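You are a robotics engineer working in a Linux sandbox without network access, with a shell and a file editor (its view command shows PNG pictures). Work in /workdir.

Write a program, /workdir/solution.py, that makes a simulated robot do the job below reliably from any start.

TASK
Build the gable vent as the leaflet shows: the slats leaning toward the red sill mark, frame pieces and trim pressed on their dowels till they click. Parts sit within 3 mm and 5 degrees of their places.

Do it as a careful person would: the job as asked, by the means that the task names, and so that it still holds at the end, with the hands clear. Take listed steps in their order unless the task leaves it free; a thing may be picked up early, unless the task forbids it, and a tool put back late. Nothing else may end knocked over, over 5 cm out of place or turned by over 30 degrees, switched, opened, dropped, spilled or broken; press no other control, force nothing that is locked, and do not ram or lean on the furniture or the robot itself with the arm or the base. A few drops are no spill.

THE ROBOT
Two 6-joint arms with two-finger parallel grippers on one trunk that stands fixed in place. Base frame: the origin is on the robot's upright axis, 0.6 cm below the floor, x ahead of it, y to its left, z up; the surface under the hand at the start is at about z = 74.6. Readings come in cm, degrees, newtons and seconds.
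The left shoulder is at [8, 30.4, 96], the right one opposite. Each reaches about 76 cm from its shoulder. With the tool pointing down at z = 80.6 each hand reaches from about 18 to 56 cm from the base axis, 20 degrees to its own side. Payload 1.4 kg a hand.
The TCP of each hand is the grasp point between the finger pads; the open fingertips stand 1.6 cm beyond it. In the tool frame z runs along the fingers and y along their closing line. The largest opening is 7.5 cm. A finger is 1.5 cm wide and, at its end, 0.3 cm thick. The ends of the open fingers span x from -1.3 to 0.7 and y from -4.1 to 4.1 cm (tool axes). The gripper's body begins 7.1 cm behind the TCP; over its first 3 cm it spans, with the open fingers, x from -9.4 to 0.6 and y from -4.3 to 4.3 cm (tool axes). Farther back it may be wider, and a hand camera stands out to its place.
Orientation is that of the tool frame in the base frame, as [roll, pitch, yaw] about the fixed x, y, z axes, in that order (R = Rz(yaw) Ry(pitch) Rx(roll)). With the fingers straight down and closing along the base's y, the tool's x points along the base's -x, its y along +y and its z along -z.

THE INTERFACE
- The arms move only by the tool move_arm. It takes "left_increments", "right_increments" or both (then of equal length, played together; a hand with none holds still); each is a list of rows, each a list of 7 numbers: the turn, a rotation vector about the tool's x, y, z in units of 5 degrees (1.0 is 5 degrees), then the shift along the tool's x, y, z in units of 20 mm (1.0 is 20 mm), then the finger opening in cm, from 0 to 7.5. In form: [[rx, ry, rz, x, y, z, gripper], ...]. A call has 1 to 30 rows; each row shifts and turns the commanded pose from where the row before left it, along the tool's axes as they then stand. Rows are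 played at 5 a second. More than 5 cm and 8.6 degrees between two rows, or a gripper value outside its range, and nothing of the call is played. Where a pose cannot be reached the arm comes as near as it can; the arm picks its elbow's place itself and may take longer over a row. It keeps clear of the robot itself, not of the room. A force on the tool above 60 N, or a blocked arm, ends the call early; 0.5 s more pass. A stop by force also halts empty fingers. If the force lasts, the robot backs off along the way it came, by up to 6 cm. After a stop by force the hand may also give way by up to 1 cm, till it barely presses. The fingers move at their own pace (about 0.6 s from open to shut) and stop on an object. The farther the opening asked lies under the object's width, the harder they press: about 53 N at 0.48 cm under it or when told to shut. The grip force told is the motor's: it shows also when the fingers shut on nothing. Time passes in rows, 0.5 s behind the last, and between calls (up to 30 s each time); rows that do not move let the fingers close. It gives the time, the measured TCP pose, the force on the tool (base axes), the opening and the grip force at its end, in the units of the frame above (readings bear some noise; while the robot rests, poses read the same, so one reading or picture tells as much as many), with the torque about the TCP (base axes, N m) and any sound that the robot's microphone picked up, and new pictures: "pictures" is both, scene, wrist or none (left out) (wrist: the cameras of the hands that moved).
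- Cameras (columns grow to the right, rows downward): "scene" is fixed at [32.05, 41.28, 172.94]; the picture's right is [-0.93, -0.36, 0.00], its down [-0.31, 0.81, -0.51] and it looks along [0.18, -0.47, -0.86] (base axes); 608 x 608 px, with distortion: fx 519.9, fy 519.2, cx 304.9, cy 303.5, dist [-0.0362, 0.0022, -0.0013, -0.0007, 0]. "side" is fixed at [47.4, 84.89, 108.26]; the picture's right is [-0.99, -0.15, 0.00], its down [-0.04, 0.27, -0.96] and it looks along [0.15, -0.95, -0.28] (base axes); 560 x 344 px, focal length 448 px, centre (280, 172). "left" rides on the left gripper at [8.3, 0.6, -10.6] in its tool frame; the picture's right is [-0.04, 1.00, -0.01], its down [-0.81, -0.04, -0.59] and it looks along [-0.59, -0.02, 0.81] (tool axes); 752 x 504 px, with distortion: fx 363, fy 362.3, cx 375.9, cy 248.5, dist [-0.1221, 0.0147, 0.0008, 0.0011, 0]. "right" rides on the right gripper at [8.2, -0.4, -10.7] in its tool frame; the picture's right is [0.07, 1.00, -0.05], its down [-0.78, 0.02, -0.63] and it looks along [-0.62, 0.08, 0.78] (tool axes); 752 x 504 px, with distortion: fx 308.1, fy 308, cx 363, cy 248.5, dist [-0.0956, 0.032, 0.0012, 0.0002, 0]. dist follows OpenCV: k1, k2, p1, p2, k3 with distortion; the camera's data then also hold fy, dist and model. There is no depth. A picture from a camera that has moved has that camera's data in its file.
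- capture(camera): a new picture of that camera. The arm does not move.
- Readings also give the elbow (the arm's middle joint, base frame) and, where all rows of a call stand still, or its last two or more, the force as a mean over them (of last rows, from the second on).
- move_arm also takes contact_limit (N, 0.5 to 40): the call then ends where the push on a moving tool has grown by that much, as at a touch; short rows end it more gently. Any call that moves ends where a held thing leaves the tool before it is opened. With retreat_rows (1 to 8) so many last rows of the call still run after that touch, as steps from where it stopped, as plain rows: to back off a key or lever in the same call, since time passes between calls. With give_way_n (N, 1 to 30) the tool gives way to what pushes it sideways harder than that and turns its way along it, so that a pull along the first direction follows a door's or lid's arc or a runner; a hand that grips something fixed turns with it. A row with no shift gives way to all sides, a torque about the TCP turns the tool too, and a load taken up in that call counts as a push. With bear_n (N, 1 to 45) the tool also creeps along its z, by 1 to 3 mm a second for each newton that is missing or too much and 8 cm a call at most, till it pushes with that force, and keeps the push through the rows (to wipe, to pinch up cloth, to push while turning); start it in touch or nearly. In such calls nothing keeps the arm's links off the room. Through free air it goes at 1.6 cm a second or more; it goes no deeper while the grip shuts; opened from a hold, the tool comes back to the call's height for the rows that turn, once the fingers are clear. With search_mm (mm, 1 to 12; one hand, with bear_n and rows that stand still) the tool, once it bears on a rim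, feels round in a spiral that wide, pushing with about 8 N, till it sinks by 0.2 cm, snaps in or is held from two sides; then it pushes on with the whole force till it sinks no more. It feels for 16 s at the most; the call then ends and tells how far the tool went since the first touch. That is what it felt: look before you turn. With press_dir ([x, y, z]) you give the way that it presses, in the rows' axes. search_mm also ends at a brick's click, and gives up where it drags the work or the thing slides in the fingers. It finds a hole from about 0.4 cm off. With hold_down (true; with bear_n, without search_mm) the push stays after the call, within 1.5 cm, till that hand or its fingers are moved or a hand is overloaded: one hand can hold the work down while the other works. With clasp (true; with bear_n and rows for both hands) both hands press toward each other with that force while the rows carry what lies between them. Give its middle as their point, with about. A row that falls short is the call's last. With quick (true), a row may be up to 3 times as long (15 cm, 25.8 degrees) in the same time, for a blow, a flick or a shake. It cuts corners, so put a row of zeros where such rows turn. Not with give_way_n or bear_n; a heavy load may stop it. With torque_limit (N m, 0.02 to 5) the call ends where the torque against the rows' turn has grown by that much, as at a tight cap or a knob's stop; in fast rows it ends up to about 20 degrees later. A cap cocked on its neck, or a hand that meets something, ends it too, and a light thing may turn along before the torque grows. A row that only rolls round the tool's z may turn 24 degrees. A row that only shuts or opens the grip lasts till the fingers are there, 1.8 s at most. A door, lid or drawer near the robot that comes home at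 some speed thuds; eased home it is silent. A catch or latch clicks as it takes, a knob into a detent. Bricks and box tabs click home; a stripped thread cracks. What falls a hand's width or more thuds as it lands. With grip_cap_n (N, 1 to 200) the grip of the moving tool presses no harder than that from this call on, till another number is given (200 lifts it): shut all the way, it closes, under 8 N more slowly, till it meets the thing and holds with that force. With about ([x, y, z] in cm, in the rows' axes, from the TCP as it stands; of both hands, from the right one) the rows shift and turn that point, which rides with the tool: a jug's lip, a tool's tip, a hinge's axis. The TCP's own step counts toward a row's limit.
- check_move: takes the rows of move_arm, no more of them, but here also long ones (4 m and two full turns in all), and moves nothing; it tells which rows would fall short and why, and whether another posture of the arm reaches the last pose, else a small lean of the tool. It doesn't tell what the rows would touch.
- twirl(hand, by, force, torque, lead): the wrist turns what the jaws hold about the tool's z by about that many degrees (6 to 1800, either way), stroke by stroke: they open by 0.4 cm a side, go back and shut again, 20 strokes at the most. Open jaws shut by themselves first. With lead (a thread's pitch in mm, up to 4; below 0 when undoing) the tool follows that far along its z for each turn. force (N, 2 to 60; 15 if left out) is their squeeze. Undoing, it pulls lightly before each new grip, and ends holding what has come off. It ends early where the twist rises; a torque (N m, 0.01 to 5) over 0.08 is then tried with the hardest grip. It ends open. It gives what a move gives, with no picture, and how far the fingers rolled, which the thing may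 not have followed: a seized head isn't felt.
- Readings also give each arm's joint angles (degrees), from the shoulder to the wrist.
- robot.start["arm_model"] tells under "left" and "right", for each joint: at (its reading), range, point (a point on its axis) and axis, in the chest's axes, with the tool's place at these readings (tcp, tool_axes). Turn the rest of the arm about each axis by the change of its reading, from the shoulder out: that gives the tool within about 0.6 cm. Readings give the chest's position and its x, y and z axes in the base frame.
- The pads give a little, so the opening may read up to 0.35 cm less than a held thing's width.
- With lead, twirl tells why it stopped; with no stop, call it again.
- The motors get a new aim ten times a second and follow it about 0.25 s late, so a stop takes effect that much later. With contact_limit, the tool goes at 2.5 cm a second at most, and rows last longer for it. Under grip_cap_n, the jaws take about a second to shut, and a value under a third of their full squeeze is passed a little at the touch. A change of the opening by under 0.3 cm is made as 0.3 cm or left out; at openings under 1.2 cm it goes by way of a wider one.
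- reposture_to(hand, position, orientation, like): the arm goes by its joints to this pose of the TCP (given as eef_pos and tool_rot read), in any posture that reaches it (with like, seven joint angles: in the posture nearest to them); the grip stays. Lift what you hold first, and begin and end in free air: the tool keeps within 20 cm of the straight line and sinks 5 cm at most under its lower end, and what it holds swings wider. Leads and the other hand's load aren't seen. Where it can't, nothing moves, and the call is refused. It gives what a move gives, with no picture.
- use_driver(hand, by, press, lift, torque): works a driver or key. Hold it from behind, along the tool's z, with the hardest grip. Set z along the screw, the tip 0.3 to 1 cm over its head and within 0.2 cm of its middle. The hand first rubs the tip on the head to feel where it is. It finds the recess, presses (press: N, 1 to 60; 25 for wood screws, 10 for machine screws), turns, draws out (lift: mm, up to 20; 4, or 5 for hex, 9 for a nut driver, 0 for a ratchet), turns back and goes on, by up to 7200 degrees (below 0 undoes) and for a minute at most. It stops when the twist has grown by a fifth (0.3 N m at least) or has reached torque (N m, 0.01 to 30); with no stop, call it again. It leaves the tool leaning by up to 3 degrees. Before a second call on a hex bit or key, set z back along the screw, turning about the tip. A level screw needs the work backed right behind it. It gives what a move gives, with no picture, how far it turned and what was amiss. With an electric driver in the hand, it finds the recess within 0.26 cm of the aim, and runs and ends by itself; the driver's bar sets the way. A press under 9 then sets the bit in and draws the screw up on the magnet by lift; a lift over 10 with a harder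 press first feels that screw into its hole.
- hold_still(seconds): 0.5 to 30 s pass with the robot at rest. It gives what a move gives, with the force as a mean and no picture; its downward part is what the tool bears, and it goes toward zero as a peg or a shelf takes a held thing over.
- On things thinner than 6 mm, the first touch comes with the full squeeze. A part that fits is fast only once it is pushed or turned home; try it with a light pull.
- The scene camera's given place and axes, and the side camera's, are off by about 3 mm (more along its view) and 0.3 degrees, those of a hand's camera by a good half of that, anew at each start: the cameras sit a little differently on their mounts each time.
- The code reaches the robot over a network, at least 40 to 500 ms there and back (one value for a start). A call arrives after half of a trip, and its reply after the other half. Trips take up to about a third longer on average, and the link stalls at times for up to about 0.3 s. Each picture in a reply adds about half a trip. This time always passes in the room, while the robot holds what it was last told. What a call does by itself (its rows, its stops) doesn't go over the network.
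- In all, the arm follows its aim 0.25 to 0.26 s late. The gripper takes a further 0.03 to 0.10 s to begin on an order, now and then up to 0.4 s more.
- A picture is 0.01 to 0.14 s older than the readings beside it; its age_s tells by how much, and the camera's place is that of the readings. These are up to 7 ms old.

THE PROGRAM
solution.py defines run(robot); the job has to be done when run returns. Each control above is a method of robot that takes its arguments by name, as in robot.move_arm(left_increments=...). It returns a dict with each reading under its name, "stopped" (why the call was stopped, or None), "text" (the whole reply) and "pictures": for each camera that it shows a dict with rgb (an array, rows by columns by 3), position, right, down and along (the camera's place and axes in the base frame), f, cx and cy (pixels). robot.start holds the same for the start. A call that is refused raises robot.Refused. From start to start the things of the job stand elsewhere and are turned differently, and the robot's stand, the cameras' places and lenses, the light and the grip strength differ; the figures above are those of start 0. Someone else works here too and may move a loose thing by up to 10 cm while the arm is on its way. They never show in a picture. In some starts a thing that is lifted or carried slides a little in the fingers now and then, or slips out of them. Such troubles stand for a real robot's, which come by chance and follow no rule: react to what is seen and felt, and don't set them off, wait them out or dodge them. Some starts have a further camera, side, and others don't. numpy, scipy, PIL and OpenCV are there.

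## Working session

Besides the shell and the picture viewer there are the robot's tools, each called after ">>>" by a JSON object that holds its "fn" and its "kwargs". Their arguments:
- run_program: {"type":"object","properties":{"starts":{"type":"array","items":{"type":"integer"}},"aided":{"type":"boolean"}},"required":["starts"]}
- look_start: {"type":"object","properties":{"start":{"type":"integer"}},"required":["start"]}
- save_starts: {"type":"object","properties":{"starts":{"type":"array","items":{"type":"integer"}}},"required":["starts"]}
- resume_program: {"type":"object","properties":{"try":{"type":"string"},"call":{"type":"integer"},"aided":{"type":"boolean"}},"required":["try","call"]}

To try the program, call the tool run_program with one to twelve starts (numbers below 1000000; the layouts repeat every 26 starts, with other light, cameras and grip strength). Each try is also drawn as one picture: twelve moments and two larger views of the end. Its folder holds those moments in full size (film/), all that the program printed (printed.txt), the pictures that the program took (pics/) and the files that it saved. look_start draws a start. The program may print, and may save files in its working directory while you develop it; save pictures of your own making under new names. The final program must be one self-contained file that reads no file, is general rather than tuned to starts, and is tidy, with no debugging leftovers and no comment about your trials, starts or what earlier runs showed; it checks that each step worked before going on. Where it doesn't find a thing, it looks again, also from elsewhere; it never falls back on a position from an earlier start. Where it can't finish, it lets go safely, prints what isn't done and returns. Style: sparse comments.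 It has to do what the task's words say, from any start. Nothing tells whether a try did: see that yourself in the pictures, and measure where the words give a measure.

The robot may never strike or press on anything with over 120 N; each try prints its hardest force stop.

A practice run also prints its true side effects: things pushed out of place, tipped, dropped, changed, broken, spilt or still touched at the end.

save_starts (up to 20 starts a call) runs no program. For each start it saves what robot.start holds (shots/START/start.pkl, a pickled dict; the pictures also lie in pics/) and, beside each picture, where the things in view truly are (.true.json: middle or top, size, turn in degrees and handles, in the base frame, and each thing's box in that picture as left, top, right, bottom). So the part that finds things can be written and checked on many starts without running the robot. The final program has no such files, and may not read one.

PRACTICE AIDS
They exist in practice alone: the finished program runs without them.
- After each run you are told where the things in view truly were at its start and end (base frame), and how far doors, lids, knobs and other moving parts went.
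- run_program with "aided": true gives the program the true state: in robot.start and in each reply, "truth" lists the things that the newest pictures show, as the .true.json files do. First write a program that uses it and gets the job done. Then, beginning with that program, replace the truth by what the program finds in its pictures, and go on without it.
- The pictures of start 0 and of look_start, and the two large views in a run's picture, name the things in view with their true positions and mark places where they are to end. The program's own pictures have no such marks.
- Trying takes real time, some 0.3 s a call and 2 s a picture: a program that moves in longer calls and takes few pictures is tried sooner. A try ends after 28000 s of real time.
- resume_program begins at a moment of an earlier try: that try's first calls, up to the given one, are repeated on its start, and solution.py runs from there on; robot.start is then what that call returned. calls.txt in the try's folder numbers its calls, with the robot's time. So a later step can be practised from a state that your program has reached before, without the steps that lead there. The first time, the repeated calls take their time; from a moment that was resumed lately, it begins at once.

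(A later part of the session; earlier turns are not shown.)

```bash
cd /workdir && wc -l src/* && cat src/g_plan.py
```

```text
   178 src/a_geometry.py
   188 src/b_shapes.py
   262 src/c_vision.py
   235 src/d_arm.py
   195 src/e_world.py
   229 src/f_finding.py
   474 src/g_plan.py
   129 src/h_motion.py
   104 src/i_survey.py
   353 src/j_job.py
  2347 total
# ---------------------------------------------------------------- planning

NO = 40.0  # a cost from here on means that it can't be done
RANDOM = np.random.default_rng(0)
# A grasp's figures: which way round, place along the part, tilt, depth, gap beside the part, skew in yaw and in roll.
WAY, ALONG, TILT, DEPTH, GAP, YAW, ROLL = range(7)
FINGER_BALLS = [(0, 1.1, 0.65), (0, 0, 0.7), (-1.3, 0, 0.7), (-0.2, -1.5, 0.9), (-1.5, -1.5, 0.9), (-2.8, -1.5, 0.9),
                (-0.6, -3.3, 1.3), (-2.4, -3.3, 1.3), (-4.2, -3.3, 1.3), (-1.1, -5.5, 1.8), (-4.3, -5.5, 1.8),
                (-7.5, -5.5, 1.8)]
ROUGH_HAND = np.array([(x, k * (r - 0.45), z, r, k) for x, z, r in FINGER_BALLS for k in (-1, 1)]
                      + [(x, y, -7.8, 2.3, 0) for x, y in grid((-7.8, -4.4, -1), (-3.4, 0, 3.4))]
                      + [(*ball, 0) for ball in HAND_BALLS])
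ROUGH_RADII = np.r_[ROUGH_HAND[:, 3], np.full(sum(len(c) for _, c in LIMBS), LIMB_RADIUS)]
SHY_RADII = ROUGH_RADII + 1.3 * (ROUGH_RADII == LIMB_RADIUS)  # the robot keeps its arms farther apart than they are thick
LENS, GAZE = np.array([8.3, 0, -10.6]), np.array([-0.6, 0, 0.8])


def search(cheap, dear, low, high, count=3000, share=250, rounds=3, first=None, fixed=0):
    """Random search in a box. `dear` is only added for the samples that `cheap` ranks best. Best come first."""
    low, high = np.array(low, float), np.array(high, float)
    x = RANDOM.uniform(low, high, (count, len(low)))
    x = first(x) if first else x
    found, costs = x[:0], np.zeros(0)
    for k in range(rounds + 1):
        cost = in_batches(cheap, x, 500)
        best = np.argsort(cost + RANDOM.uniform(0, 6 if k == 0 else 20, len(x)))[:share]
        found, costs = np.vstack([found, x[best]]), np.r_[costs, cost[best] + dear(x[best])]
        order = np.argsort(costs)
        found, costs = found[order], costs[order]
        x = np.repeat(found[:20], share // 12, 0)
        steps = RANDOM.normal(size=x.shape) * (high - low) * 0.12 / 2 ** k * (RANDOM.random(x.shape) < 0.6)
        x[:, fixed:] = np.clip(x + steps, low, high)[:, fixed:]
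    return found, costs


def shortage(value, least, weight):
    """A cost that grows as a margin shrinks, and forbids what is under the least."""
    return np.where(value > least, weight / np.maximum(value, least), NO + weight / least + 2 * (least - value) / weight)


def strain(q):
    return shortage(slack(q), 2, 8) + (q[..., 4] / 70) ** 4


def crowding(gaps, weight=0.3):
    return (shortage(gaps, 0.06, weight) - weight / 3).sum(-1)


def grazing(tools):
    """The cost of a hand camera that looks level rather than down."""
    level = 1 + tools[..., 2, :3] @ GAZE
    return 2 * level + 5 * level ** 4


def rough_hand(tools, width):
    return apply(tools, ROUGH_HAND[:, :3] + np.multiply.outer(width, ROUGH_HAND[:, 4:] * Y) / 2)


def rough_arm(arm, q, width):
    return np.concatenate([rough_hand(arm.base @ forward(arm.side, q + arm.errors[0]), width), arm.limbs(q)], -2)


def ball_gap(a, b):
    square = (a * a).sum(-1)[..., None] + (b * b).sum(-1)[..., None, :] - 2 * a @ np.swapaxes(b, -1, -2)
    return (np.sqrt(np.maximum(square, 0)) - SHY_RADII[:a.shape[-2], None] - SHY_RADII[:b.shape[-2]]).min((-1, -2))


class Handle:
    """A bar to be gripped across its x from the side of its z; `pose` places it in its part."""

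    def __init__(self, pose, half, weight=1.0):
        self.pose, self.half, self.weight = pose, half, weight

    @classmethod
    def facing(cls, part, direction):
        pose = max(turn("y", (0, 90, 180, 270)), key=lambda T: T[:3, 2] @ direction)
        return cls(pose, abs(pose[:3, :3].T @ part.shape.half), part.shape.half.prod() / 30)

    def bounds(self, skew):
        high = np.array([1, self.half[1] - 1.2, 68, min(2 * self.half[2] - 0.1, 3.4), 1.3, 42 * skew, 30 * skew])
        low = -high
        low[[DEPTH, GAP]] = 0.35, 0.3
        return low, high

    def tools(self, x, skew=1):
        return (self.pose @ shift(x[:, [ALONG]] * Y + (self.half[2] - x[:, [DEPTH]]) * Z) @ turn("z", skew * x[:, YAW])
                @ turn("y", skew * x[:, ROLL]) @ turn("x", x[:, TILT]) @ turn("z", np.where(x[:, WAY] > 0, 90, -90))
                @ DOWN @ shift(-TIP * Z))

    def opening(self, x):
        yaw, roll = np.radians(abs(x[:, [YAW, ROLL]])).T
        return 2 * (self.half[0] / np.cos(yaw) + (0.8 + x[:, DEPTH]) * np.tan(yaw) + x[:, DEPTH] * np.sin(roll) + x[:, GAP])

    def insecurity(self, x):
        bite = x[:, DEPTH] - self.half[0] * np.radians(abs(x[:, ROLL]))
        skew = abs(x[:, YAW]) * self.half[1] / 60 + abs(x[:, ROLL]) / 5 * max(self.half[0], 1)
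        from_lens = box_distance(apply(inv(self.pose) @ self.tools(x), LENS[None])[:, 0], np.array([[0 * Z, self.half]]))
        return (shortage(bite, 0.3, 1.5) * (1 + self.weight * (x[:, ALONG] / 4) ** 2) + skew + (x[:, TILT] / 60) ** 2
                + (5 / np.maximum(from_lens - 1.5, 0.5)) ** 2 + NO * (self.opening(x) > WIDEST))


def mostly_straight(x):
    x[:, [YAW, ROLL]] *= RANDOM.random((len(x), 2)) < 0.45
    return x


def varied(x, costs, count):
    """The best grasp of each sort."""
    sorts = np.c_[x[:, WAY] > 0, np.rint(x[:, ALONG] / 1.2), np.rint(x[:, TILT] / 18)]
    index = np.sort(np.unique(sorts, axis=0, return_index=True)[1])
    return index[costs[index] < NO][:count]


class Grasp:
    def __init__(self, arm, handle, x, cost):
        self.arm, self.cost, self.width, self.up = arm, cost, 2 * handle.half[0], handle.pose[:3, 2]
        self.tool, self.squared = handle.tools(x[None])[0], handle.tools(x[None], 0)[0]
        self.opening, self.depth = min(handle.opening(x[None])[0], WIDEST), x[DEPTH] / np.cos(np.radians(x[TILT]))


class Planner:
    def __init__(self, world):
        self.world, self.failed_grasps = world, []

    def picks(self, arm, part, handle, more_cheap=lambda x: 0, more_dear=lambda x: 0, skew=1):
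        pose, things = part.pose, self.world.known()
        if part.kind == "slat" and abs(pose[2, 2]) > 0.9:  # a skew grip would wedge it in its rack
            skew = 0

        def cheap(x):
            tools = pose @ handle.tools(x)
            reach = np.maximum(*(strain(arm.solve_roughly(tools @ shift(-back * Z))) for back in (0, 5)))
            known_bad = sum(8 * np.exp(-norm(between(tool, tools) / (25, 25, 25, 4, 4, 4))) for tool in self.failed_grasps)
            return handle.insecurity(x) + reach + grazing(tools) / 2 + known_bad + more_cheap(x)

        def dear(x):
            tools, unrolled = pose @ handle.tools(x), pose @ handle.tools(x * (np.arange(7) != ROLL))
            squared = apply(shift(0.4 * Z) @ unrolled @ inv(handle.tools(x, 0)), part.shape.hull)
            swept = ramp(self.world.clearance(squared, 0, self.world.known(part))[:, 1:], -0.1, -0.5).sum(1)
            return (crowding(self.world.hand_clearance(tools, handle.opening(x), things)) + 5 * skew * swept + more_dear(x)
                    + crowding(self.world.hand_clearance(tools @ shift(-6 * Z), WIDEST, [])))

        return search(cheap, dear, *handle.bounds(skew), count=6000, first=mostly_straight)

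    def seatings(self, arm, part, seat, grips):
        """For grips in the part's axes: the cost of reaching the seat the better way round, and which way that is."""
        poses = self.world.seat_pose(seat) @ part.shape.flips[:2]
        tools = poses[:, None] @ grips
        up, threaded = poses[0, :3, 2], part.kind in ("rail", "short trim")
        steps = (-1.5 * up, (2 * part.shape.half[2] + 2) * up + (0.4 + threaded) * X)
        cost = np.maximum(*(strain(arm.solve_roughly(shift(step) @ tools)) for step in steps))
        pad = apply(grips, [[0, 0, 0.6]])[:, 0]
        tilt = np.degrees(np.arccos(np.clip(-grips[:, 2, 2], -1, 1)))
        awkward = (tilt / 35) ** 2 + (pad[:, 1] / part.shape.half[1] * 4) ** 2 + NO * (abs(grips[:, 0, 1]) < 0.98)
        return cost.min(0) + awkward + grazing(grips), cost.argmin(0)

    def room_at_seat(self, part, seat, grips, flips):
        """The cost of the hand's room at the seat, and how far above it a slat is better let go."""
        heights = np.arange(0, 3.1 if part.kind == "slat" else 0.1, 0.6)
        tools = [self.world.seat_pose(seat) @ shift(up * Z) @ part.shape.flips[flips] @ grips for up in heights]
        width, things = 2 * part.shape.half[0] + 0.7, self.world.known(part)
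        cost = np.array([crowding(self.world.hand_clearance(t, width, things)) for t in tools]) + heights[:, None]
        return cost.min(0), heights[cost.argmin(0)]

    def seating(self, arm, seat):
        """For the part as it is held: the cost of seating it, its way round, and the height at which to let go."""
        part, grips = arm.held, inv(arm.held.local)[None]
        reach, flips = self.seatings(arm, part, seat, grips)
        room, heights = self.room_at_seat(part, seat, grips, flips)
        return reach[0] + room[0], part.shape.flips[flips[0]], heights[0]

    def seating_cost(self, arm, part, seat, handle):
        def cheap(x):
            return self.seatings(arm, part, seat, handle.tools(x, 0))[0]

        def dear(x):
            grips = handle.tools(x, 0)
            return self.room_at_seat(part, seat, grips, self.seatings(arm, part, seat, grips)[1])[0]
        return cheap, dear

    def first_grasp(self, part, seat):
        """The best way to take a part up, be it carried straight to its seat or handed over."""
        handle, options = Handle.facing(part, part.pose[2, :3]), []
        arms = [a for a in self.world.arms.values() if norm((part.middle - shoulder(a.side))[:2]) < 66 + part.shape.half[1]]
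        for arm in arms if handle.pose[2, 2] > 0.9 else ():
            x, costs = self.picks(arm, part, handle, *self.seating_cost(arm, part, seat, handle))
            options.append(Grasp(arm, handle, x[0], costs[0]))
        for arm in arms if min([o.cost for o in options], default=NO) > 13 else ():
            x, costs = self.picks(arm, part, handle)
            index = varied(x, costs, 50)
            if len(index):
                k, _, taking = self.handover(arm, part, seat, handle.tools(x[index], 0), 2 * handle.half[0], costs[index])
                options.append(Grasp(arm, handle, x[index[k]], min(taking.cost + 2, costs[index[k]] / 4 + 0.7 * NO)))
        return min(options, key=lambda o: o.cost, default=None)

    def handover(self, giver, part, seat, grips, width, grip_costs):
        """Which of the giver's grips, the part's pose between the hands, and the other hand's grasp."""
        world, taker, handle = self.world, self.world.other(giver), Handle.facing(part, Z)
        reach, room = self.seating_cost(taker, part, seat, handle)
        low, high = handle.bounds(0)
        low[GAP] = high[GAP] = 1.0
        x, costs = search(lambda x: handle.insecurity(x) + np.minimum(reach(x), 15), room, low, high, share=500, rounds=0)
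        index = varied(x, np.minimum(costs, NO - 1), 70)
        x, costs, takes = x[index], costs[index], handle.tools(x[index])
        hands = rough_hand(takes, handle.opening(x))
< truncated lines 243-255 >
...econd[k]])

        def cheap(y):
            k, poses, giving, taking = unpack(y)
            backed = [arm.solve_roughly(poses @ grip @ shift(-6 * Z))
                      for arm, grip in ((giver, grips[first[k]]), (taker, takes[second[k]]))]
            return (pairs[first[k], second[k]] + sum(map(strain, (giving, taking, *backed))) + (y[:, 3] - world.table) / 10
                    + 4 * ramp(world.inland(y[:, 1:4]), 14, 2))

        def dear(y):
            _, poses, giving, taking = unpack(y)
            arms, things = [rough_arm(giver, giving, width), rough_arm(taker, taking, 5)], world.known(part)
            gaps = [world.clearance(balls, ROUGH_RADII + 1.5, things) for balls in arms]
            gaps.append(world.clearance(apply(poses, part.shape.hull), 1.5, things))
            return sum(crowding(g.min(1, keepdims=True), 1) for g in gaps) + shortage(ball_gap(*arms), 0.8, 1)

        y, cost = search(cheap, dear, (0, 26, -16, world.table + 8, -45, -45, -100),
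                         (len(first) - 1e-6, 52, 16, world.table + 28, 45, 45, 25), count=8000, share=150, fixed=1)
        (k,), (pose,) = unpack(y[:1])[:2]
        return first[k], pose, Grasp(taker, handle, x[second[k]], cost[0])

    def pressing(self, point, newtons):
        """The arm and the pose of its shut fingers that bear on a point with the least twist in the wrist."""
        world, options = self.world, []

        def unpack(x):
            tools = turn("x", x[:, 0]) @ turn("y", x[:, 1]) @ turn("z", x[:, 2]) @ DOWN
            tips = apply(tools, FINGERTIPS)
            weights = np.exp((tips[..., 2].min(1, keepdims=True) - tips[..., 2]) / 0.03)
            return shift(point - np.einsum("nk,nkj->nj", weights / weights.sum(1, keepdims=True), tips)) @ tools

        for arm in world.arms.values():
            def cheap(x):
                q = arm.solve_roughly(unpack(x))
                give = arm.give(q + arm.errors[0], -newtons * Z, apply(inv(arm.base), point))
                return (strain(q) + strain(arm.solve_roughly(shift(3 * Z) @ unpack(x))) + abs(q[:, 5]) / 200
                        + 8 * np.log1p(((give / (25, 25, 25, 4, 4, 4)) ** 2).sum(1)))

            def dear(x):
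                return crowding(world.hand_clearance(shift(0.5 * Z) @ unpack(x), 0, world.known()))

            x, costs = search(cheap, dear, (-33, -33, -180), (33, 33, 180), count=9000, share=100, rounds=4)
            options.append((costs[0], arm, unpack(x[:1])[0]))
        return min(options, key=lambda o: o[0])

    def resting_place(self, arm):
        """A pose of the hand in which it can let go of its part, just above the table."""
        world, part = self.world, arm.held
        grip, things = inv(part.local), world.known(part)

        def unpack(x):
            poses = turn("z", x[:, 3]) @ turn("y", 90 * x[:, 0].astype(int))
            poses[:, :3, 3] = np.c_[x[:, 1], x[:, 2] * SIDE[arm.side], world.table + 0.5 + abs(poses[:, 2, :3]) @ part.shape.half]
            return poses

        def cheap(x):
            reach = sum(strain(arm.solve_roughly(shift(up * Z) @ unpack(x) @ grip)) for up in (0, 8))
            return reach + shortage(world.inland(unpack(x)[:, :3, 3]), 7, 20) + norm(x[:, 1:3] - (42, 30)) / 10

        def dear(x):
            return (crowding(world.clearance(apply(unpack(x), part.shape.hull), 0, things))
                    + crowding(world.hand_clearance(unpack(x) @ grip, arm.width + 1.5, things)))

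        return unpack(search(cheap, dear, (0, 25, 8, -180), (3.99, 60, 58, 180), 12000, fixed=1)[0][:1])[0] @ grip

    def side_room(self, poses):
        """How far the frame's outline stays from all that lies on the table."""
        frame = self.world.frame
        points = np.vstack([apply(b.pose, b.shape.hull) for b in self.world.known(frame) if b.parent is None] + [0 * Z])
        points = points[np.unique(np.rint(points[:, :2]), axis=0, return_index=True)[1]]

        def room(some):
            out = abs(apply(inv(some), points[abs(points[:, 1]) < 40]))
            return np.maximum(out[..., 0] - frame.shape.half[0], out[..., 1] - frame.shape.half[1]).min(-1, initial=4)
        return in_batches(room, poses, 300)

    def spot_cost(self, poses, seats):
        """How hard it is to reach the seats with the frame at these poses."""
        world, total = self.world, 0
        x = np.zeros((18, 7))
        x[:, [WAY, TILT, DEPTH]] = grid((-1, 1), range(-48, 49, 12), [1])
        for seat in seats:
            parts = [p for p in world.known() if p.kind == seat.kind and not p.fixed]
            half, costs = world.shapes[seat.kind].half, []
            grips = seat.local(world.size) @ Handle(shift((2 * half[2] + 2) * Z), half).tools(x)
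            balls = apply(poses[:, None] @ grips, HAND_BALLS[:4, :3])
            cramped = shortage((box_distance(balls, TRUNK[:1]) - HAND_BALLS[:4, 3]).min(2) - 2.5, 0.3, 2)
            for arm in world.arms.values():
                far_side = sum(p.middle[1] * SIDE[arm.side] for p in parts) < 0
                reach = strain(arm.solve_roughly(shift(X) @ poses[:, None] @ grips))
                costs.append((reach + cramped + (x[:, TILT] / 35) ** 2 + grazing(grips)).min(1) + 3 * far_side)
            middles = apply(poses, world.size * seat.place[None])[:, 0, :2]
            stretch = np.min([norm(middles - shoulder(side)[:2]) for side in SIDE], 0) * (seat.kind != "slat")
            total = total + np.min(costs, 0) / 2 + (np.maximum(stretch - 50, 0) / 3.5) ** 2
        return total

    def frame_way(self, seats, margin):
        """Poses that lead the frame between its neighbours to a spot that is better by a margin, if there is one."""
        world, frame = self.world, self.world.frame

        def unpack(cells):
            moves = (cells - start) * (2, 1, 7.5)
            return shift(frame.middle + moves * (1, 1, 0)) @ turn("z", heading(frame.pose[:2, 0]) + moves[:, 2])

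        start, size = np.array([22, 30, 28]), (31, 61, 57)
        cells = grid(*(range(1, n - 1) for n in size)).astype(int)
        places = frame.middle[:2] + (cells - start)[:, :2] * (2, 1)
        cells = cells[(world.inland(places) > 5) & (abs(places[:, 1]) < max(abs(frame.middle[1]) + 2, 22))]
        corners = apply(unpack(cells), CORNERS[::2] * frame.shape.half)[..., 0]
        cells = cells[(corners.max(1) < world.farthest) & (corners.min(1) > 15)]
        room = self.side_room(unpack(cells))
        toll, length = np.full((2, *size), 1e6)
        toll[tuple(cells.T)] = 3 * np.maximum(1.5 - room, 0) ** 2 + 1e6 * (room < -2.2)
        steps = grid(*[(-1, 0, 1)] * 3).astype(int)
        length[tuple(start)], strides = 0, norm(steps * (2, 1, 2))
        for _ in range(70):
            length = np.minimum(length, grey_erosion(length, structure=-strides.reshape(3, 3, 3)) + toll)
        costs = (length[tuple(cells.T)] / 25 + shortage(room, 0.5, 3)
                 + shortage(world.inland(apply(unpack(cells), frame.shape.dowels)).min(1), 0.8, 3))
        index = RANDOM.permutation(np.flatnonzero((costs < NO) & (unpack(cells)[:, 0, 3] < 58)))[:4000]
        if not len(index):
            return []
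        costs = costs[index] + in_batches(lambda poses: self.spot_cost(poses, seats), unpack(cells[index]), 500)
        if costs.min() + margin > self.spot_cost(frame.pose[None], seats)[0]:
            return []
        way = [cells[index[costs.argmin()]]]
        while (way[-1] != start).any():
            way.append(way[-1] + steps[np.argmin(length[tuple((way[-1] + steps).T)] + 0.99 * strides)])
        way = np.array(way[::-1], float)
        for _ in range(2):
            way[1:-1] = (way[:-2] + way[1:-1] + way[2:]) / 3
        return unpack(way)

    def frame_grasp(self, way):
        """The grasp on the frame or a piece of it that goes farthest along a way, and that part of the way."""
        world, frame = self.world, self.world.frame
        handles = [Handle(shift(centre) @ turn("z", 90 * (half[0] > half[1])), np.r_[np.sort(half[:2]), half[2]])
                   for centre, half in frame.shape.boxes[1:]]
        handles += [Handle(part.local, part.shape.half) for part in world.parts if part.fixed and part.kind != "slat"]
        things, options = world.known(*world.stack(frame)), []
        for handle, arm in itertools.product(handles, world.arms.values()):
            def reached(poses, grips):
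                return np.all([slack(arm.solve_roughly(shift(up * Z) @ poses @ grips)) > 3 for up in (0, 3)], 0)

            def undone(good):
                left = 1 - np.cumprod(good, 0).mean(0)
                return 20 * left + 5 * (left > 0)

            some = way[np.linspace(1, len(way) - 1, 5).astype(int), None]
            x, costs = self.picks(arm, frame, handle, lambda x: undone(reached(some, handle.tools(x))), skew=0)
            for k in varied(x, costs, 15):
                grasp = Grasp(arm, handle, x[k], costs[k])
                good = reached(way, grasp.tool) & (world.hand_clearance(way @ grasp.tool, grasp.opening, things).min(1) > 0.05)
                cost = grasp.cost - undone(reached(some[:, 0], grasp.tool)) + undone(good)
                options.append((cost, grasp, way[:np.cumprod(good).sum()]))
        return min((o for o in options if len(o[2]) > 1), key=lambda o: o[0], default=(NO, None, []))[1:]

    def path_gaps(self, arm, q, width):
        """Along postures: the least gap to the surroundings, and to the other arm."""
        world, other = self.world, self.world.other(arm)
        things = [body for body in world.known() if body is not arm.held and (not arm.held or body.parent is not arm.held)]
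        balls, others = rough_arm(arm, q, width), rough_arm(other, other.q, other.width)
        gaps, between_arms = world.clearance(balls, ROUGH_RADII, things).min(1), ball_gap(balls, others)
        if arm.held:
            poses = arm.tool(q) @ arm.held.local
            gaps = np.minimum(gaps, world.clearance(apply(poses, arm.held.shape.hull), 0, things).min(1))
            load = box_distance(apply(inv(poses), others), arm.held.shape.boxes) - ROUGH_RADII
            between_arms = np.minimum(between_arms, load.min(1))
        return gaps, between_arms

    def route(self, arm, goal, width):
        """Postures to pass on the way to a goal, and whether that way is safe."""
        ends = np.array([arm.q, goal])
        tools = arm.tool(ends)
        end_gaps = np.minimum(*self.path_gaps(arm, ends, width))

        def danger(stops):
            q = np.vstack([joint_steps(arm.side, a, b, 2.0, 7.0) for a, b in zip([arm.q, *stops], stops)])
            from_ends = norm(rough_hand(arm.tool(q), 0)[:, None] - rough_hand(tools, 0)).max(-1)
            wanted = np.minimum((end_gaps - 0.3 + 0.12 * from_ends).min(1), 2.5)
            return (wanted - np.minimum(*self.path_gaps(arm, q, width))).max()

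        count = 400
        steps = RANDOM.uniform((-6, -5, -1), (4, 5, 14), (count, 2, 3)) * RANDOM.choice((0, 0.5, 1), (count, 2, 1))
        vias = arm.solve(shift(steps) @ tools @ shift(-norm(steps)[..., None] * RANDOM.random((count, 2, 1)) * Z))
        high = (arm.q + goal) / 2 + RANDOM.uniform((-15, -40, -15, -25, -20, -20), (15, 0, 15, 15, 20, 20), (count, 6))
        ways = [[a, *([m] if k % 2 else []), b, goal] for k, ((a, b), m) in enumerate(zip(vias, high))]
        ways = [way for way in ways if slack(np.array(way)).min() > min(1, slack(ends).min() - 0.5)]
        ways.sort(key=lambda way: norm(np.diff([arm.q, *way], axis=0) * (1, 1, 1, 0.5, 0.5, 0.3)).sum())
        best = np.inf, [goal]
        for way in [[goal]] + ways[::4]:
            best = min(best, (danger(way), way), key=lambda pair: pair[0])
            if best[0] <= 0:
                break
        return best[1], best[0] < 0.3

    def viewpoint(self, arm, points, normals, headroom, seen, postures):
        """A posture that best adds to what is `seen` of points with these normals, clear of the other arm's postures."""
        world, lens, middle = self.world, arm.lens, points.mean(0)
        other = world.other(arm)
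        others = rough_arm(other, np.array([other.q, *postures]), other.width)
        lens.pose, things = np.eye(4), world.known(arm.held)
        upward = np.degrees(np.arctan(0.2 * lens.size[1] / lens.focal[1]))

        def unpack(x):
            eyes = shift(middle) @ turn("z", x[:, 0]) @ turn("y", 90 + x[:, 1]) @ shift(-x[:, [2]] * Z)
            cameras = eyes @ turn("z", x[:, 3]) @ turn("x", x[:, 4] - upward) @ turn("y", x[:, 5])
            return cameras, arm.solve_roughly(cameras @ inv(arm.camera.local))

        def sharpness(cameras, hidden=False):
            rays = cameras[:, None, :3, 3] - points
            gain = lens.free(lens.project(apply(inv(cameras), points)), 15) * 25 / np.maximum(norm(rays), 17)
            gain = gain * np.maximum((unit(rays) * normals).sum(-1), 0) ** 2
            if hidden:
                offsets = others[len(others) // 2] - points[:, None]
                along = np.clip(np.einsum("pbk,npk->npb", offsets, unit(rays)), 0, norm(rays)[..., None])
                gain = gain * ((offsets ** 2).sum(-1) - along ** 2 > (ROUGH_RADII + 0.5) ** 2).all(-1)
            return np.maximum(gain, seen)

        def blindness(gain):
            return 30 * (1 - np.sqrt(gain).mean(1))

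        def cheap(x):
            cameras, q = unpack(x)
            hands = rough_hand(cameras @ inv(arm.camera.local), WIDEST)[:, ::6]
            cramped = (hands[..., 2].min(1) < world.table + headroom) | (norm(hands[:, :, None] - others[0, ::3]).min((1, 2)) < 7)
            cost = strain(q) + 30 + abs(q - arm.q).max(1) / 120 + NO * cramped
            cost[cost < 45] += blindness(sharpness(cameras[cost < 45])) - 30
            return cost

        def dear(x):
            cameras, q = unpack(x)
            balls = rough_arm(arm, q, WIDEST)
            return (blindness(sharpness(cameras, True)) - blindness(sharpness(cameras))
                    + shortage(ball_gap(balls[:, None], others).min(1), 2, 6)
                    + crowding(world.clearance(balls, ROUGH_RADII + 2.5, things).min(1, keepdims=True))
                    + shortage((balls[..., 2] - ROUGH_RADII).min(1) - world.table - headroom, 0.1, 0.3))

        x, costs = search(cheap, dear, (-180, 15, 15, -180, -12, -25), (180, 90, 48, 180, 12, 25), count=9000, share=100)
        cameras, q = unpack(x[:1])
        gain = sharpness(cameras, True)
        return (q[0], gain[0]) if costs[0] < NO + blindness(gain) else (None, seen)


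def joint_steps(side, a, b, cm, degrees):
    """Postures from a to b, so close that the tool moves no more than this between two."""
    count = 1
    while True:
        q = np.linspace(a, b, count + 1)
        poses = forward(side, q)
        far, turned = apart(poses[:-1], poses[1:])
        excess = max(far.max() / cm, turned.max() / degrees, abs(b - a).max() / count / degrees / 1.3)
        if excess <= 1:
            return q[1:]
        count = int(count * excess) + 1
```

```bash
cd /workdir && cat src/j_job.py
```

```text
# ---------------------------------------------------------------- the job

# One corner goes in first and is laid against its wall, then the other end comes down: depth, tilt, shift along the part.
THREADING = [(0.1, 4, -0.25), (0.4, 4, -0.25), (0.4, 4, 0), (0.4, 4, 0.2), (0.4, 3, 0.22), (0.45, 2, 0.22), (0.5, 1, 0.22),
             (0.55, 0, 0.18)]


class Fitting:
    """A part's way into its seat: at the height `walls` it gets between its neighbours, at `pins` onto its dowels."""

    def __init__(self, world, seat, part, flip):
        self.world, self.seat, self.part, self.flip = world, seat, part, flip
        lean = np.radians(LEAN)
        walls = {"slat": JAMB[2] / np.cos(lean) + SLAT[2] + SLAT[0] * np.tan(lean), "rail": 2 * JAMB[2],
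                 "short trim": 2 * LONG_TRIM[2]}
        self.walls, self.pins = world.size * walls.get(part.kind, 0), world.size * DOWEL_HEIGHT * (part.kind != "slat")
        self.top, self.feet = max(self.walls, self.pins), np.array([(0, -0.8, -1), (0, 0.8, -1)]) * part.shape.half
        self.up = self.pose(0)[:3, 2]

    def pose(self, height, tilt=0.0, along=0.0):
        """A tilt raises the end at -y if it is positive, the other one if not. A slat ducks under its slots' upper lips."""
        corner = np.array([0, np.sign(tilt), -1]) * self.part.shape.half
        across = 0 if self.pins else np.interp(self.walls - height, (0.3, 0.55, 0.9, 1.8), (-0.04, -0.15, -0.15, 0))
        return self.world.seat_pose(self.seat) @ twist(np.array([-tilt, 0, 0, across, along, height]), corner) @ self.flip

    def tool(self, *place):
        return self.pose(*place) @ inv(self.part.local)

    @property
    def ends(self):
        return apply(self.part.local, self.feet)

    def offsets(self):
        return apply(inv(self.pose(0)) @ self.part.pose, self.feet) - self.feet

    def heights(self):
        return self.offsets()[:, 2]

    def entered(self):
        return (abs(self.offsets()) < (0.45, 0.45, 0.85 * self.pins or 3)).all()


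class Job(Surveyor):
    def __init__(self, robot):
        super().__init__(robot)
        self.seats = leaflet()

    def build(self):
        for seat in self.seats:
            self.persist(seat)
        self.park()

    def persist(self, seat):
        mishap, self.clicked = None, False
        for attempt in range(12):
            try:
                for arm in self.arms.values():
                    if arm.held and attempt % 2 == 0:
                        self.set_down(arm)
                if mishap or self.world.edge is None:
                    self.survey(mishap and mishap.place)
                    self.bring_frame()
                return self.fill(seat)
            except Mishap as error:
                print(mishap := error)
        raise mishap

    def fill(self, seat):
        if not seat.part:
            holder = next((arm for arm in self.arms.values() if arm.held), None)
            self.secure(self.occupant(seat) or self.mount(self.get_ready(holder or self.fetch(seat), seat), seat))
        self.check(seat.part, 0.5)

    def occupant(self, seat):
        for part in self.world.known():
            if part.kind == seat.kind and not isinstance(part.parent, Arm):
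                for fitting in (Fitting(self.world, seat, part, flip) for flip in part.shape.flips[:2]):
                    if fitting.entered():
                        return fitting
        return None

    def close_on(self, part, grasp):
        """Takes hold of a part that lies free or is held out by the other hand."""
        world, arm, giver = self.world, grasp.arm, part.parent if isinstance(part.parent, Arm) else None

        def tool(back):
            return part.pose @ grasp.tool @ shift(-back * Z)

        if not giver:
            self.park(world.other(arm))
        arm.opening, planned = grasp.opening, part.middle
        self.travel(arm, arm.solve(tool(grasp.depth + 3.5)))
        part.doubt(0.4, 0.08)
        views = self.confirm(part, arm.side, giver.side if giver else "scene")
        neighbours = [b for b in world.known(part, *world.boards) if norm(b.middle - planned) < 20 and not self.surveyed]
        if not giver and (norm(part.middle - planned) > 1 or any(gone([b], views) for b in neighbours)):
            raise Mishap(f"things have moved near the {part.kind}", planned)
        try:
            self.glide(arm, tool(grasp.depth + 0.7))
            self.settle(arm, tool(grasp.depth + 0.7), 0.13, loose=arm.pose[:3, 2], tries=3)
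            self.glide(arm, tool(0), 0.7)
            if self.settle(arm, tool(0), 0.15, tries=2) > 0.6:
                raise Mishap(f"the fingers didn't get round the {part.kind}", planned)
            pose = part.pose
            self.grip(arm, 0)
            if not -0.5 < arm.width - grasp.width < 1.5:
                raise Mishap(f"missed the {part.kind}", planned)
        except Mishap:
            self.planner.failed_grasps.append(tool(0))
            self.grip(arm, grasp.opening)
            self.withdraw(arm, -arm.pose[:3, 2], grasp.depth + 3.5)
            raise
        skew = apart(grasp.tool, grasp.squared)[1]
        offset = (inv(arm.pose) @ pose @ grasp.tool)[:3, 3] * (1, 0, 1)
        part.put(arm.pose @ shift(offset) @ inv(grasp.squared), np.array((0.7, 2, 0.7)) + skew / 4,
                 np.array((0.15, 0.1, 0.15)) + skew / 60, arm, arm.pose)
        arm.held, arm.clasp, self.surveyed = part, min(arm.width, grasp.width), False
        if giver:
            self.let_go(giver, 2.5)
            self.withdraw(giver, -giver.pose[:3, 2], 6)

    def let_go(self, arm, wider):
        arm.held = None
        self.grip(arm, arm.width + wider)

    def withdraw(self, arm, direction, distance):
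        """Moves straight out, then bends toward the shoulder as far as the reach demands."""
        home = unit((shoulder(arm.side) - arm.pose[:3, 3]) * (1, 1, 0))
        share = np.linspace(0, 1, int(distance / 1.2) + 3)[1:, None]
        paths = [arm.solve(shift(part * distance * (share * direction + share ** 2 * bend * home)) @ arm.pose)
                 for part in (1, 0.6, 0.3) for bend in (0, 0.2, 0.5, 1)]
        self.follow(arm, next((p for p in paths if slack(p).min() > min(0, slack(arm.q) - 1)), paths[-1]))

    def set_down(self, arm):
        part, tool = arm.held, self.planner.resting_place(arm)
        self.travel(arm, arm.solve(shift(8 * Z) @ tool))
        self.glide(arm, shift(-0.4 * Z) @ tool, 0.7)
        part.forget()
        self.let_go(arm, 1.5)
        self.withdraw(arm, unit(Z - arm.pose[:3, 2]), 8)

    def bring_frame(self):
        """Slides the frame to where the hands reach the seats that are left."""
        world, frame, seats = self.world, self.world.frame, [seat for seat in self.seats if not seat.part]
        for _ in range(0 if any(arm.held for arm in self.arms.values()) else 6):
            way = self.planner.frame_way(seats, 0.5 if len(world.stack(frame)) == 1 else 4)
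            grasp, way = self.planner.frame_grasp(way) if len(way) > 1 else (None, way)
            if not grasp:
                return
            arm, tight = grasp.arm, self.planner.side_room(way[1:]).min() < 0
            self.close_on(frame, grasp)
            goal = shift((world.table + frame.shape.half[2] - way[-1, 2, 3]) * Z) @ way[-1]
            stops = [frame.pose, *way[1:]]
            try:
                self.follow(arm, arm.solve(np.vstack([line(a, b, 1.2, 4) for a, b in zip(stops, stops[1:])]) @ inv(frame.local)))
            finally:
                frame.put(goal, (0.02, 0.02, 3), (0.7, 0.7, 0.02))
                self.let_go(arm, grasp.opening - arm.width)
                self.withdraw(arm, unit(Z - arm.pose[:3, 2]), 9)
                for body in world.known(*world.stack(frame)) if tight else ():
                    body.doubt((0, 0, 2), (0.7, 0.7, 0), np.eye(4))
            self.confirm(frame, arm.side, "scene")
            if tight:
                self.survey()

    def fetch(self, seat):
        parts = [part for part in self.world.known() if part.kind == seat.kind and not part.fixed]
        parts = [part for part in parts if self.world.over_frame(part)] or parts
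        options = [(grasp, part) for part in parts if (grasp := self.planner.first_grasp(part, seat)) and grasp.cost < NO]
        if not options:
            raise Mishap(f"no grasp on a {seat.kind}", parts[0].middle if parts else None)
        grasp, part = min(options, key=lambda o: o[0].cost)
        self.close_on(part, grasp)
        self.withdraw(grasp.arm, Z, 7)
        return grasp.arm

    def get_ready(self, arm, seat):
        """Passes the part from hand to hand till one holds it so that it can be seated."""
        part = arm.held
        for limit in (14, 20, 30, NO):
            part.doubt((0.5, 3, 0.5), (0.25, 0.05, 0.25), arm.pose)
            self.confirm(part, arm.side, "scene")
            cost = self.planner.seating(arm, seat)[0]
            if cost < limit:
                return arm
            _, pose, grasp = self.planner.handover(arm, part, seat, inv(part.local)[None], arm.width, np.zeros(1))
            if grasp.cost >= NO > cost:
                return arm
            if grasp.cost >= NO or limit == NO:
                raise Mishap(f"no way to hand the {part.kind} over", part.middle)
            self.travel(arm, arm.solve(pose @ inv(part.local)))
            part.doubt((0.5, 3, 0.5), (0.2, 0.05, 0.2), arm.pose)
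            self.confirm(part, arm.side, "scene")
            if norm(apply(part.pose, part.shape.hull) - apply(pose, part.shape.hull)).max() < 2:
                self.close_on(part, grasp)
                self.park(arm)
                arm = grasp.arm

    def mount(self, arm, seat):
        """Sets the held part onto its dowels or into its slots, and lets go."""
        world, part = self.world, arm.held
        _, flip, release = self.planner.seating(arm, seat)
        fitting, self.clicked = Fitting(world, seat, part, flip), False
        self.park(world.other(arm))
        self.travel(arm, arm.solve(fitting.tool(fitting.top + 2.5)))
        try:
            self.insert(arm, fitting, release + 0.2)
        except Mishap:
            if not self.clicked:
                self.back_out(arm, fitting)
                raise
        part.put(fitting.pose(0.2 if fitting.pins else 0), (1, 0.3, 0.1), (0.03, 0.05, 0.3 + release), world.frame)
        self.let_go(arm, 0.8)
        self.withdraw(arm, fitting.up, 7)
        return fitting

    def back_out(self, arm, fitting):
        """Lifts the part out, rocking it so that the frame doesn't come along."""
        heights = np.arange(0.3, min(fitting.top, 4), 0.3)
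        tools = shift(np.outer(heights, fitting.up)) @ arm.pose @ turn("y", 4 * np.sin(3 * heights))
        if arm.held and arm.touching and slack(arm.solve(tools)).min() > 0:
            self.push(arm, tools, np.zeros((len(tools), 3)), Z)
        self.withdraw(arm, fitting.up, 6)

    def oversee(self, helper, part, pose, seen=0, postures=()):
        """Brings the free hand's camera to where it sees a side of a part that will be at this pose."""
        spots = grid((-1, 1), (-1, -0.5, 0.5, 1), (-1, 1))
        sides = unit(spots * (1, 0.2, 0) @ pose[:3, :3].T + 0.55 * Z)
        shown = sides[:, 2] > 0.2
        return self.watch(helper, apply(pose, spots[shown] * part.shape.half), sides[shown], 8, seen, postures)

    def check(self, part, doubt):
        """Looks with both hands at a part and at the frame, either of which may have been shifted."""
        frame = self.world.frame
        if isinstance(part.parent, Arm):
            part.doubt(doubt * np.array((0.3, 4, 0.3)), doubt * np.array((0.35, 0.02, 0.35)), part.parent.pose)
        frame.doubt((0, 0, 0.5 * doubt), (0.2 * doubt, 0.2 * doubt, 0))
        if gone(self.world.stack(frame), self.confirm(part, *self.arms)):
            raise Mishap("the frame has moved", frame.middle)

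    def insert(self, arm, fitting, last):
        postures, seen = [arm.solve(fitting.tool(height)) for height in (fitting.top, -1)], 0
        first = max((1, -1), key=lambda end: slack(arm.solve(fitting.tool(fitting.top + 1, 4 * end))))
        for attempt in range(10):
            if attempt % 5 == 0:
                seen = self.oversee(self.world.other(arm), fitting.part, fitting.pose(fitting.top), seen, postures)
                self.check(fitting.part, 1.3)
            height = fitting.heights().max()
            if self.clicked or height < last + (0.4 if fitting.pins else 0.9):
                return
            if self.planner.seating(arm, fitting.seat)[0] > NO + 15:
                break
            outside, end = 0 < fitting.walls < height + (0.25 if fitting.pins else 1.2), first * (-1) ** (attempt // 2)
            if outside or fitting.pins:
                height, lean = (fitting.walls, (4 * end, -0.25 * end)) if outside else (fitting.pins, ())
                if attempt == 0 or outside:
                    self.glide(arm, fitting.tool(height + 0.8, *lean), 0.6)
                    self.settle(arm, fitting.tool(height + 0.45, *lean), 0.12, fitting.ends, fitting.up, 3)
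                    self.check(fitting.part, 0.25)
                stray = shift(RANDOM.normal(0, 0.012 * attempt, 3) * (1, 1, 0))
                self.settle(arm, stray @ fitting.tool(height + 0.2, *lean), 0.07 + 0.03 * outside, fitting.ends, fitting.up, 10)
            if outside:
                self.push(arm, [fitting.tool(height - depth, tilt * end, along * end) for depth, tilt, along in THREADING],
                          np.zeros((len(THREADING), 3)), Z)
                height -= THREADING[-1][0]
            goal = fitting.pins + 0.6 if 0 < fitting.pins < height - 1 else last
            self.slide(arm, fitting, height, goal, (3.5 if goal == last and fitting.pins else 1.5) + attempt / 2)
            self.check(fitting.part, 1)
        raise Mishap(f"the {fitting.seat.name} doesn't go in", self.world.frame.middle)

    def slide(self, arm, fitting, start, end, newtons):
        """Pushes a part in along its way, and eases off where it has got to."""
        share = np.linspace(0, 1, 7 + int(start - end))[1:]
        self.push(arm, [fitting.tool(start + (end - start) * s ** 1.3) for s in share],
                  -np.outer(newtons * share ** 2.5, fitting.up), fitting.ends.mean(0))
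        height = np.clip(fitting.heights().mean() + 0.1, end, fitting.top)
        self.push(arm, [fitting.tool(height)] * 2, -np.outer((newtons / 2, 0.3), fitting.up), fitting.ends.mean(0))

    def secure(self, fitting):
        """Presses a part home: till it clicks or, a slat, till it is seen to be down."""
        part, frame = fitting.part, self.world.frame
        (centre, half), holes = part.shape.boxes[0], part.shape.holes
        span = holes[0] if fitting.pins else 0.6 * half * Y
        presses = [(0, 52), (1, 36), (-1, 36), (0, 60)]
        while not self.clicked:
            self.check(part, 0.5)
            if not presses or not fitting.pins and fitting.heights().max() < 0.25:
                break
            share, most = presses.pop(0)
            place = span * (1, share, 0) + (centre + half) * Z
            self.press(fitting, place, range(12, most + 1, 8) if fitting.pins else (3, most / 6))
            part.doubt((1, 0.2, 0), (0, 0, 0.2))
        if not fitting.pins:
            if fitting.heights().max() > 0.5:
                raise Mishap(f"{fitting.seat.name} isn't down", part.middle)
            part.put(fitting.pose(0), (0.3, 2, 0.3), 0.08, frame)
        elif self.clicked:
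            part.put(fitting.pose(0), 0.15, 0.03, frame)
        else:
            if "trim" in part.kind:  # its two faces look much alike, and it only clicks with the beads up
                part.put(part.pose @ turn("y", 180), 1, 0.1)
            raise Mishap(f"the {fitting.seat.name} didn't click", part.middle)
        part.fixed, fitting.seat.part = True, part

    def press(self, fitting, place, forces):
        """Bears on a place of a part with the shut fingers, harder and harder."""
        part = fitting.part
        cost, arm, tool = self.planner.pressing(apply(part.pose, place), forces[-1] * 0.7)
        if cost >= NO:
            raise Mishap(f"no way to press the {part.kind}", part.middle)
        grip, point = inv(part.pose) @ tool, apply(inv(tool) @ part.pose, place)
        self.park(self.world.other(arm))
        arm.opening = 0
        self.travel(arm, arm.solve(shift(3 * Z) @ tool))
        self.confirm(part, arm.side)
        if not fitting.entered():
            raise Mishap(f"the {fitting.seat.name} has left its place", part.middle)
        tool, newtons = part.pose @ grip, 0
        try:
            self.glide(arm, shift(0.7 * Z) @ tool)
            self.settle(arm, shift(0.3 * Z) @ tool, 0.12, loose=Z, tries=3)
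            for force in forces:
                self.push(arm, [tool] * 3, -np.outer(np.linspace(newtons, force, 3), Z), point)
                newtons = force
                if self.clicked:
                    break
            self.push(arm, [tool] * 7, -np.outer(np.linspace(newtons, 0, 7), Z), point)
        except Mishap as mishap:
            print(mishap)
        self.withdraw(arm, Z, 7)
        if not self.clicked:
            self.oversee(self.world.other(arm), part, part.pose)

    def give_up(self):
        for step, arm in itertools.product((self.set_down, self.park), self.arms.values()):
            try:
                if arm.held or step == self.park:
                    step(arm)
            except (Mishap, self.robot.Refused) as error:
                print(error)


def run(robot):
    job = Job(robot)
    try:
        job.build()
    except (Mishap, robot.Refused) as error:
        print("Stopping:", error)
        job.give_up()
    missing = [seat.name for seat in job.seats if not seat.part]
    print("Not done: " + ", ".join(missing) if missing else "The vent is built.")
```

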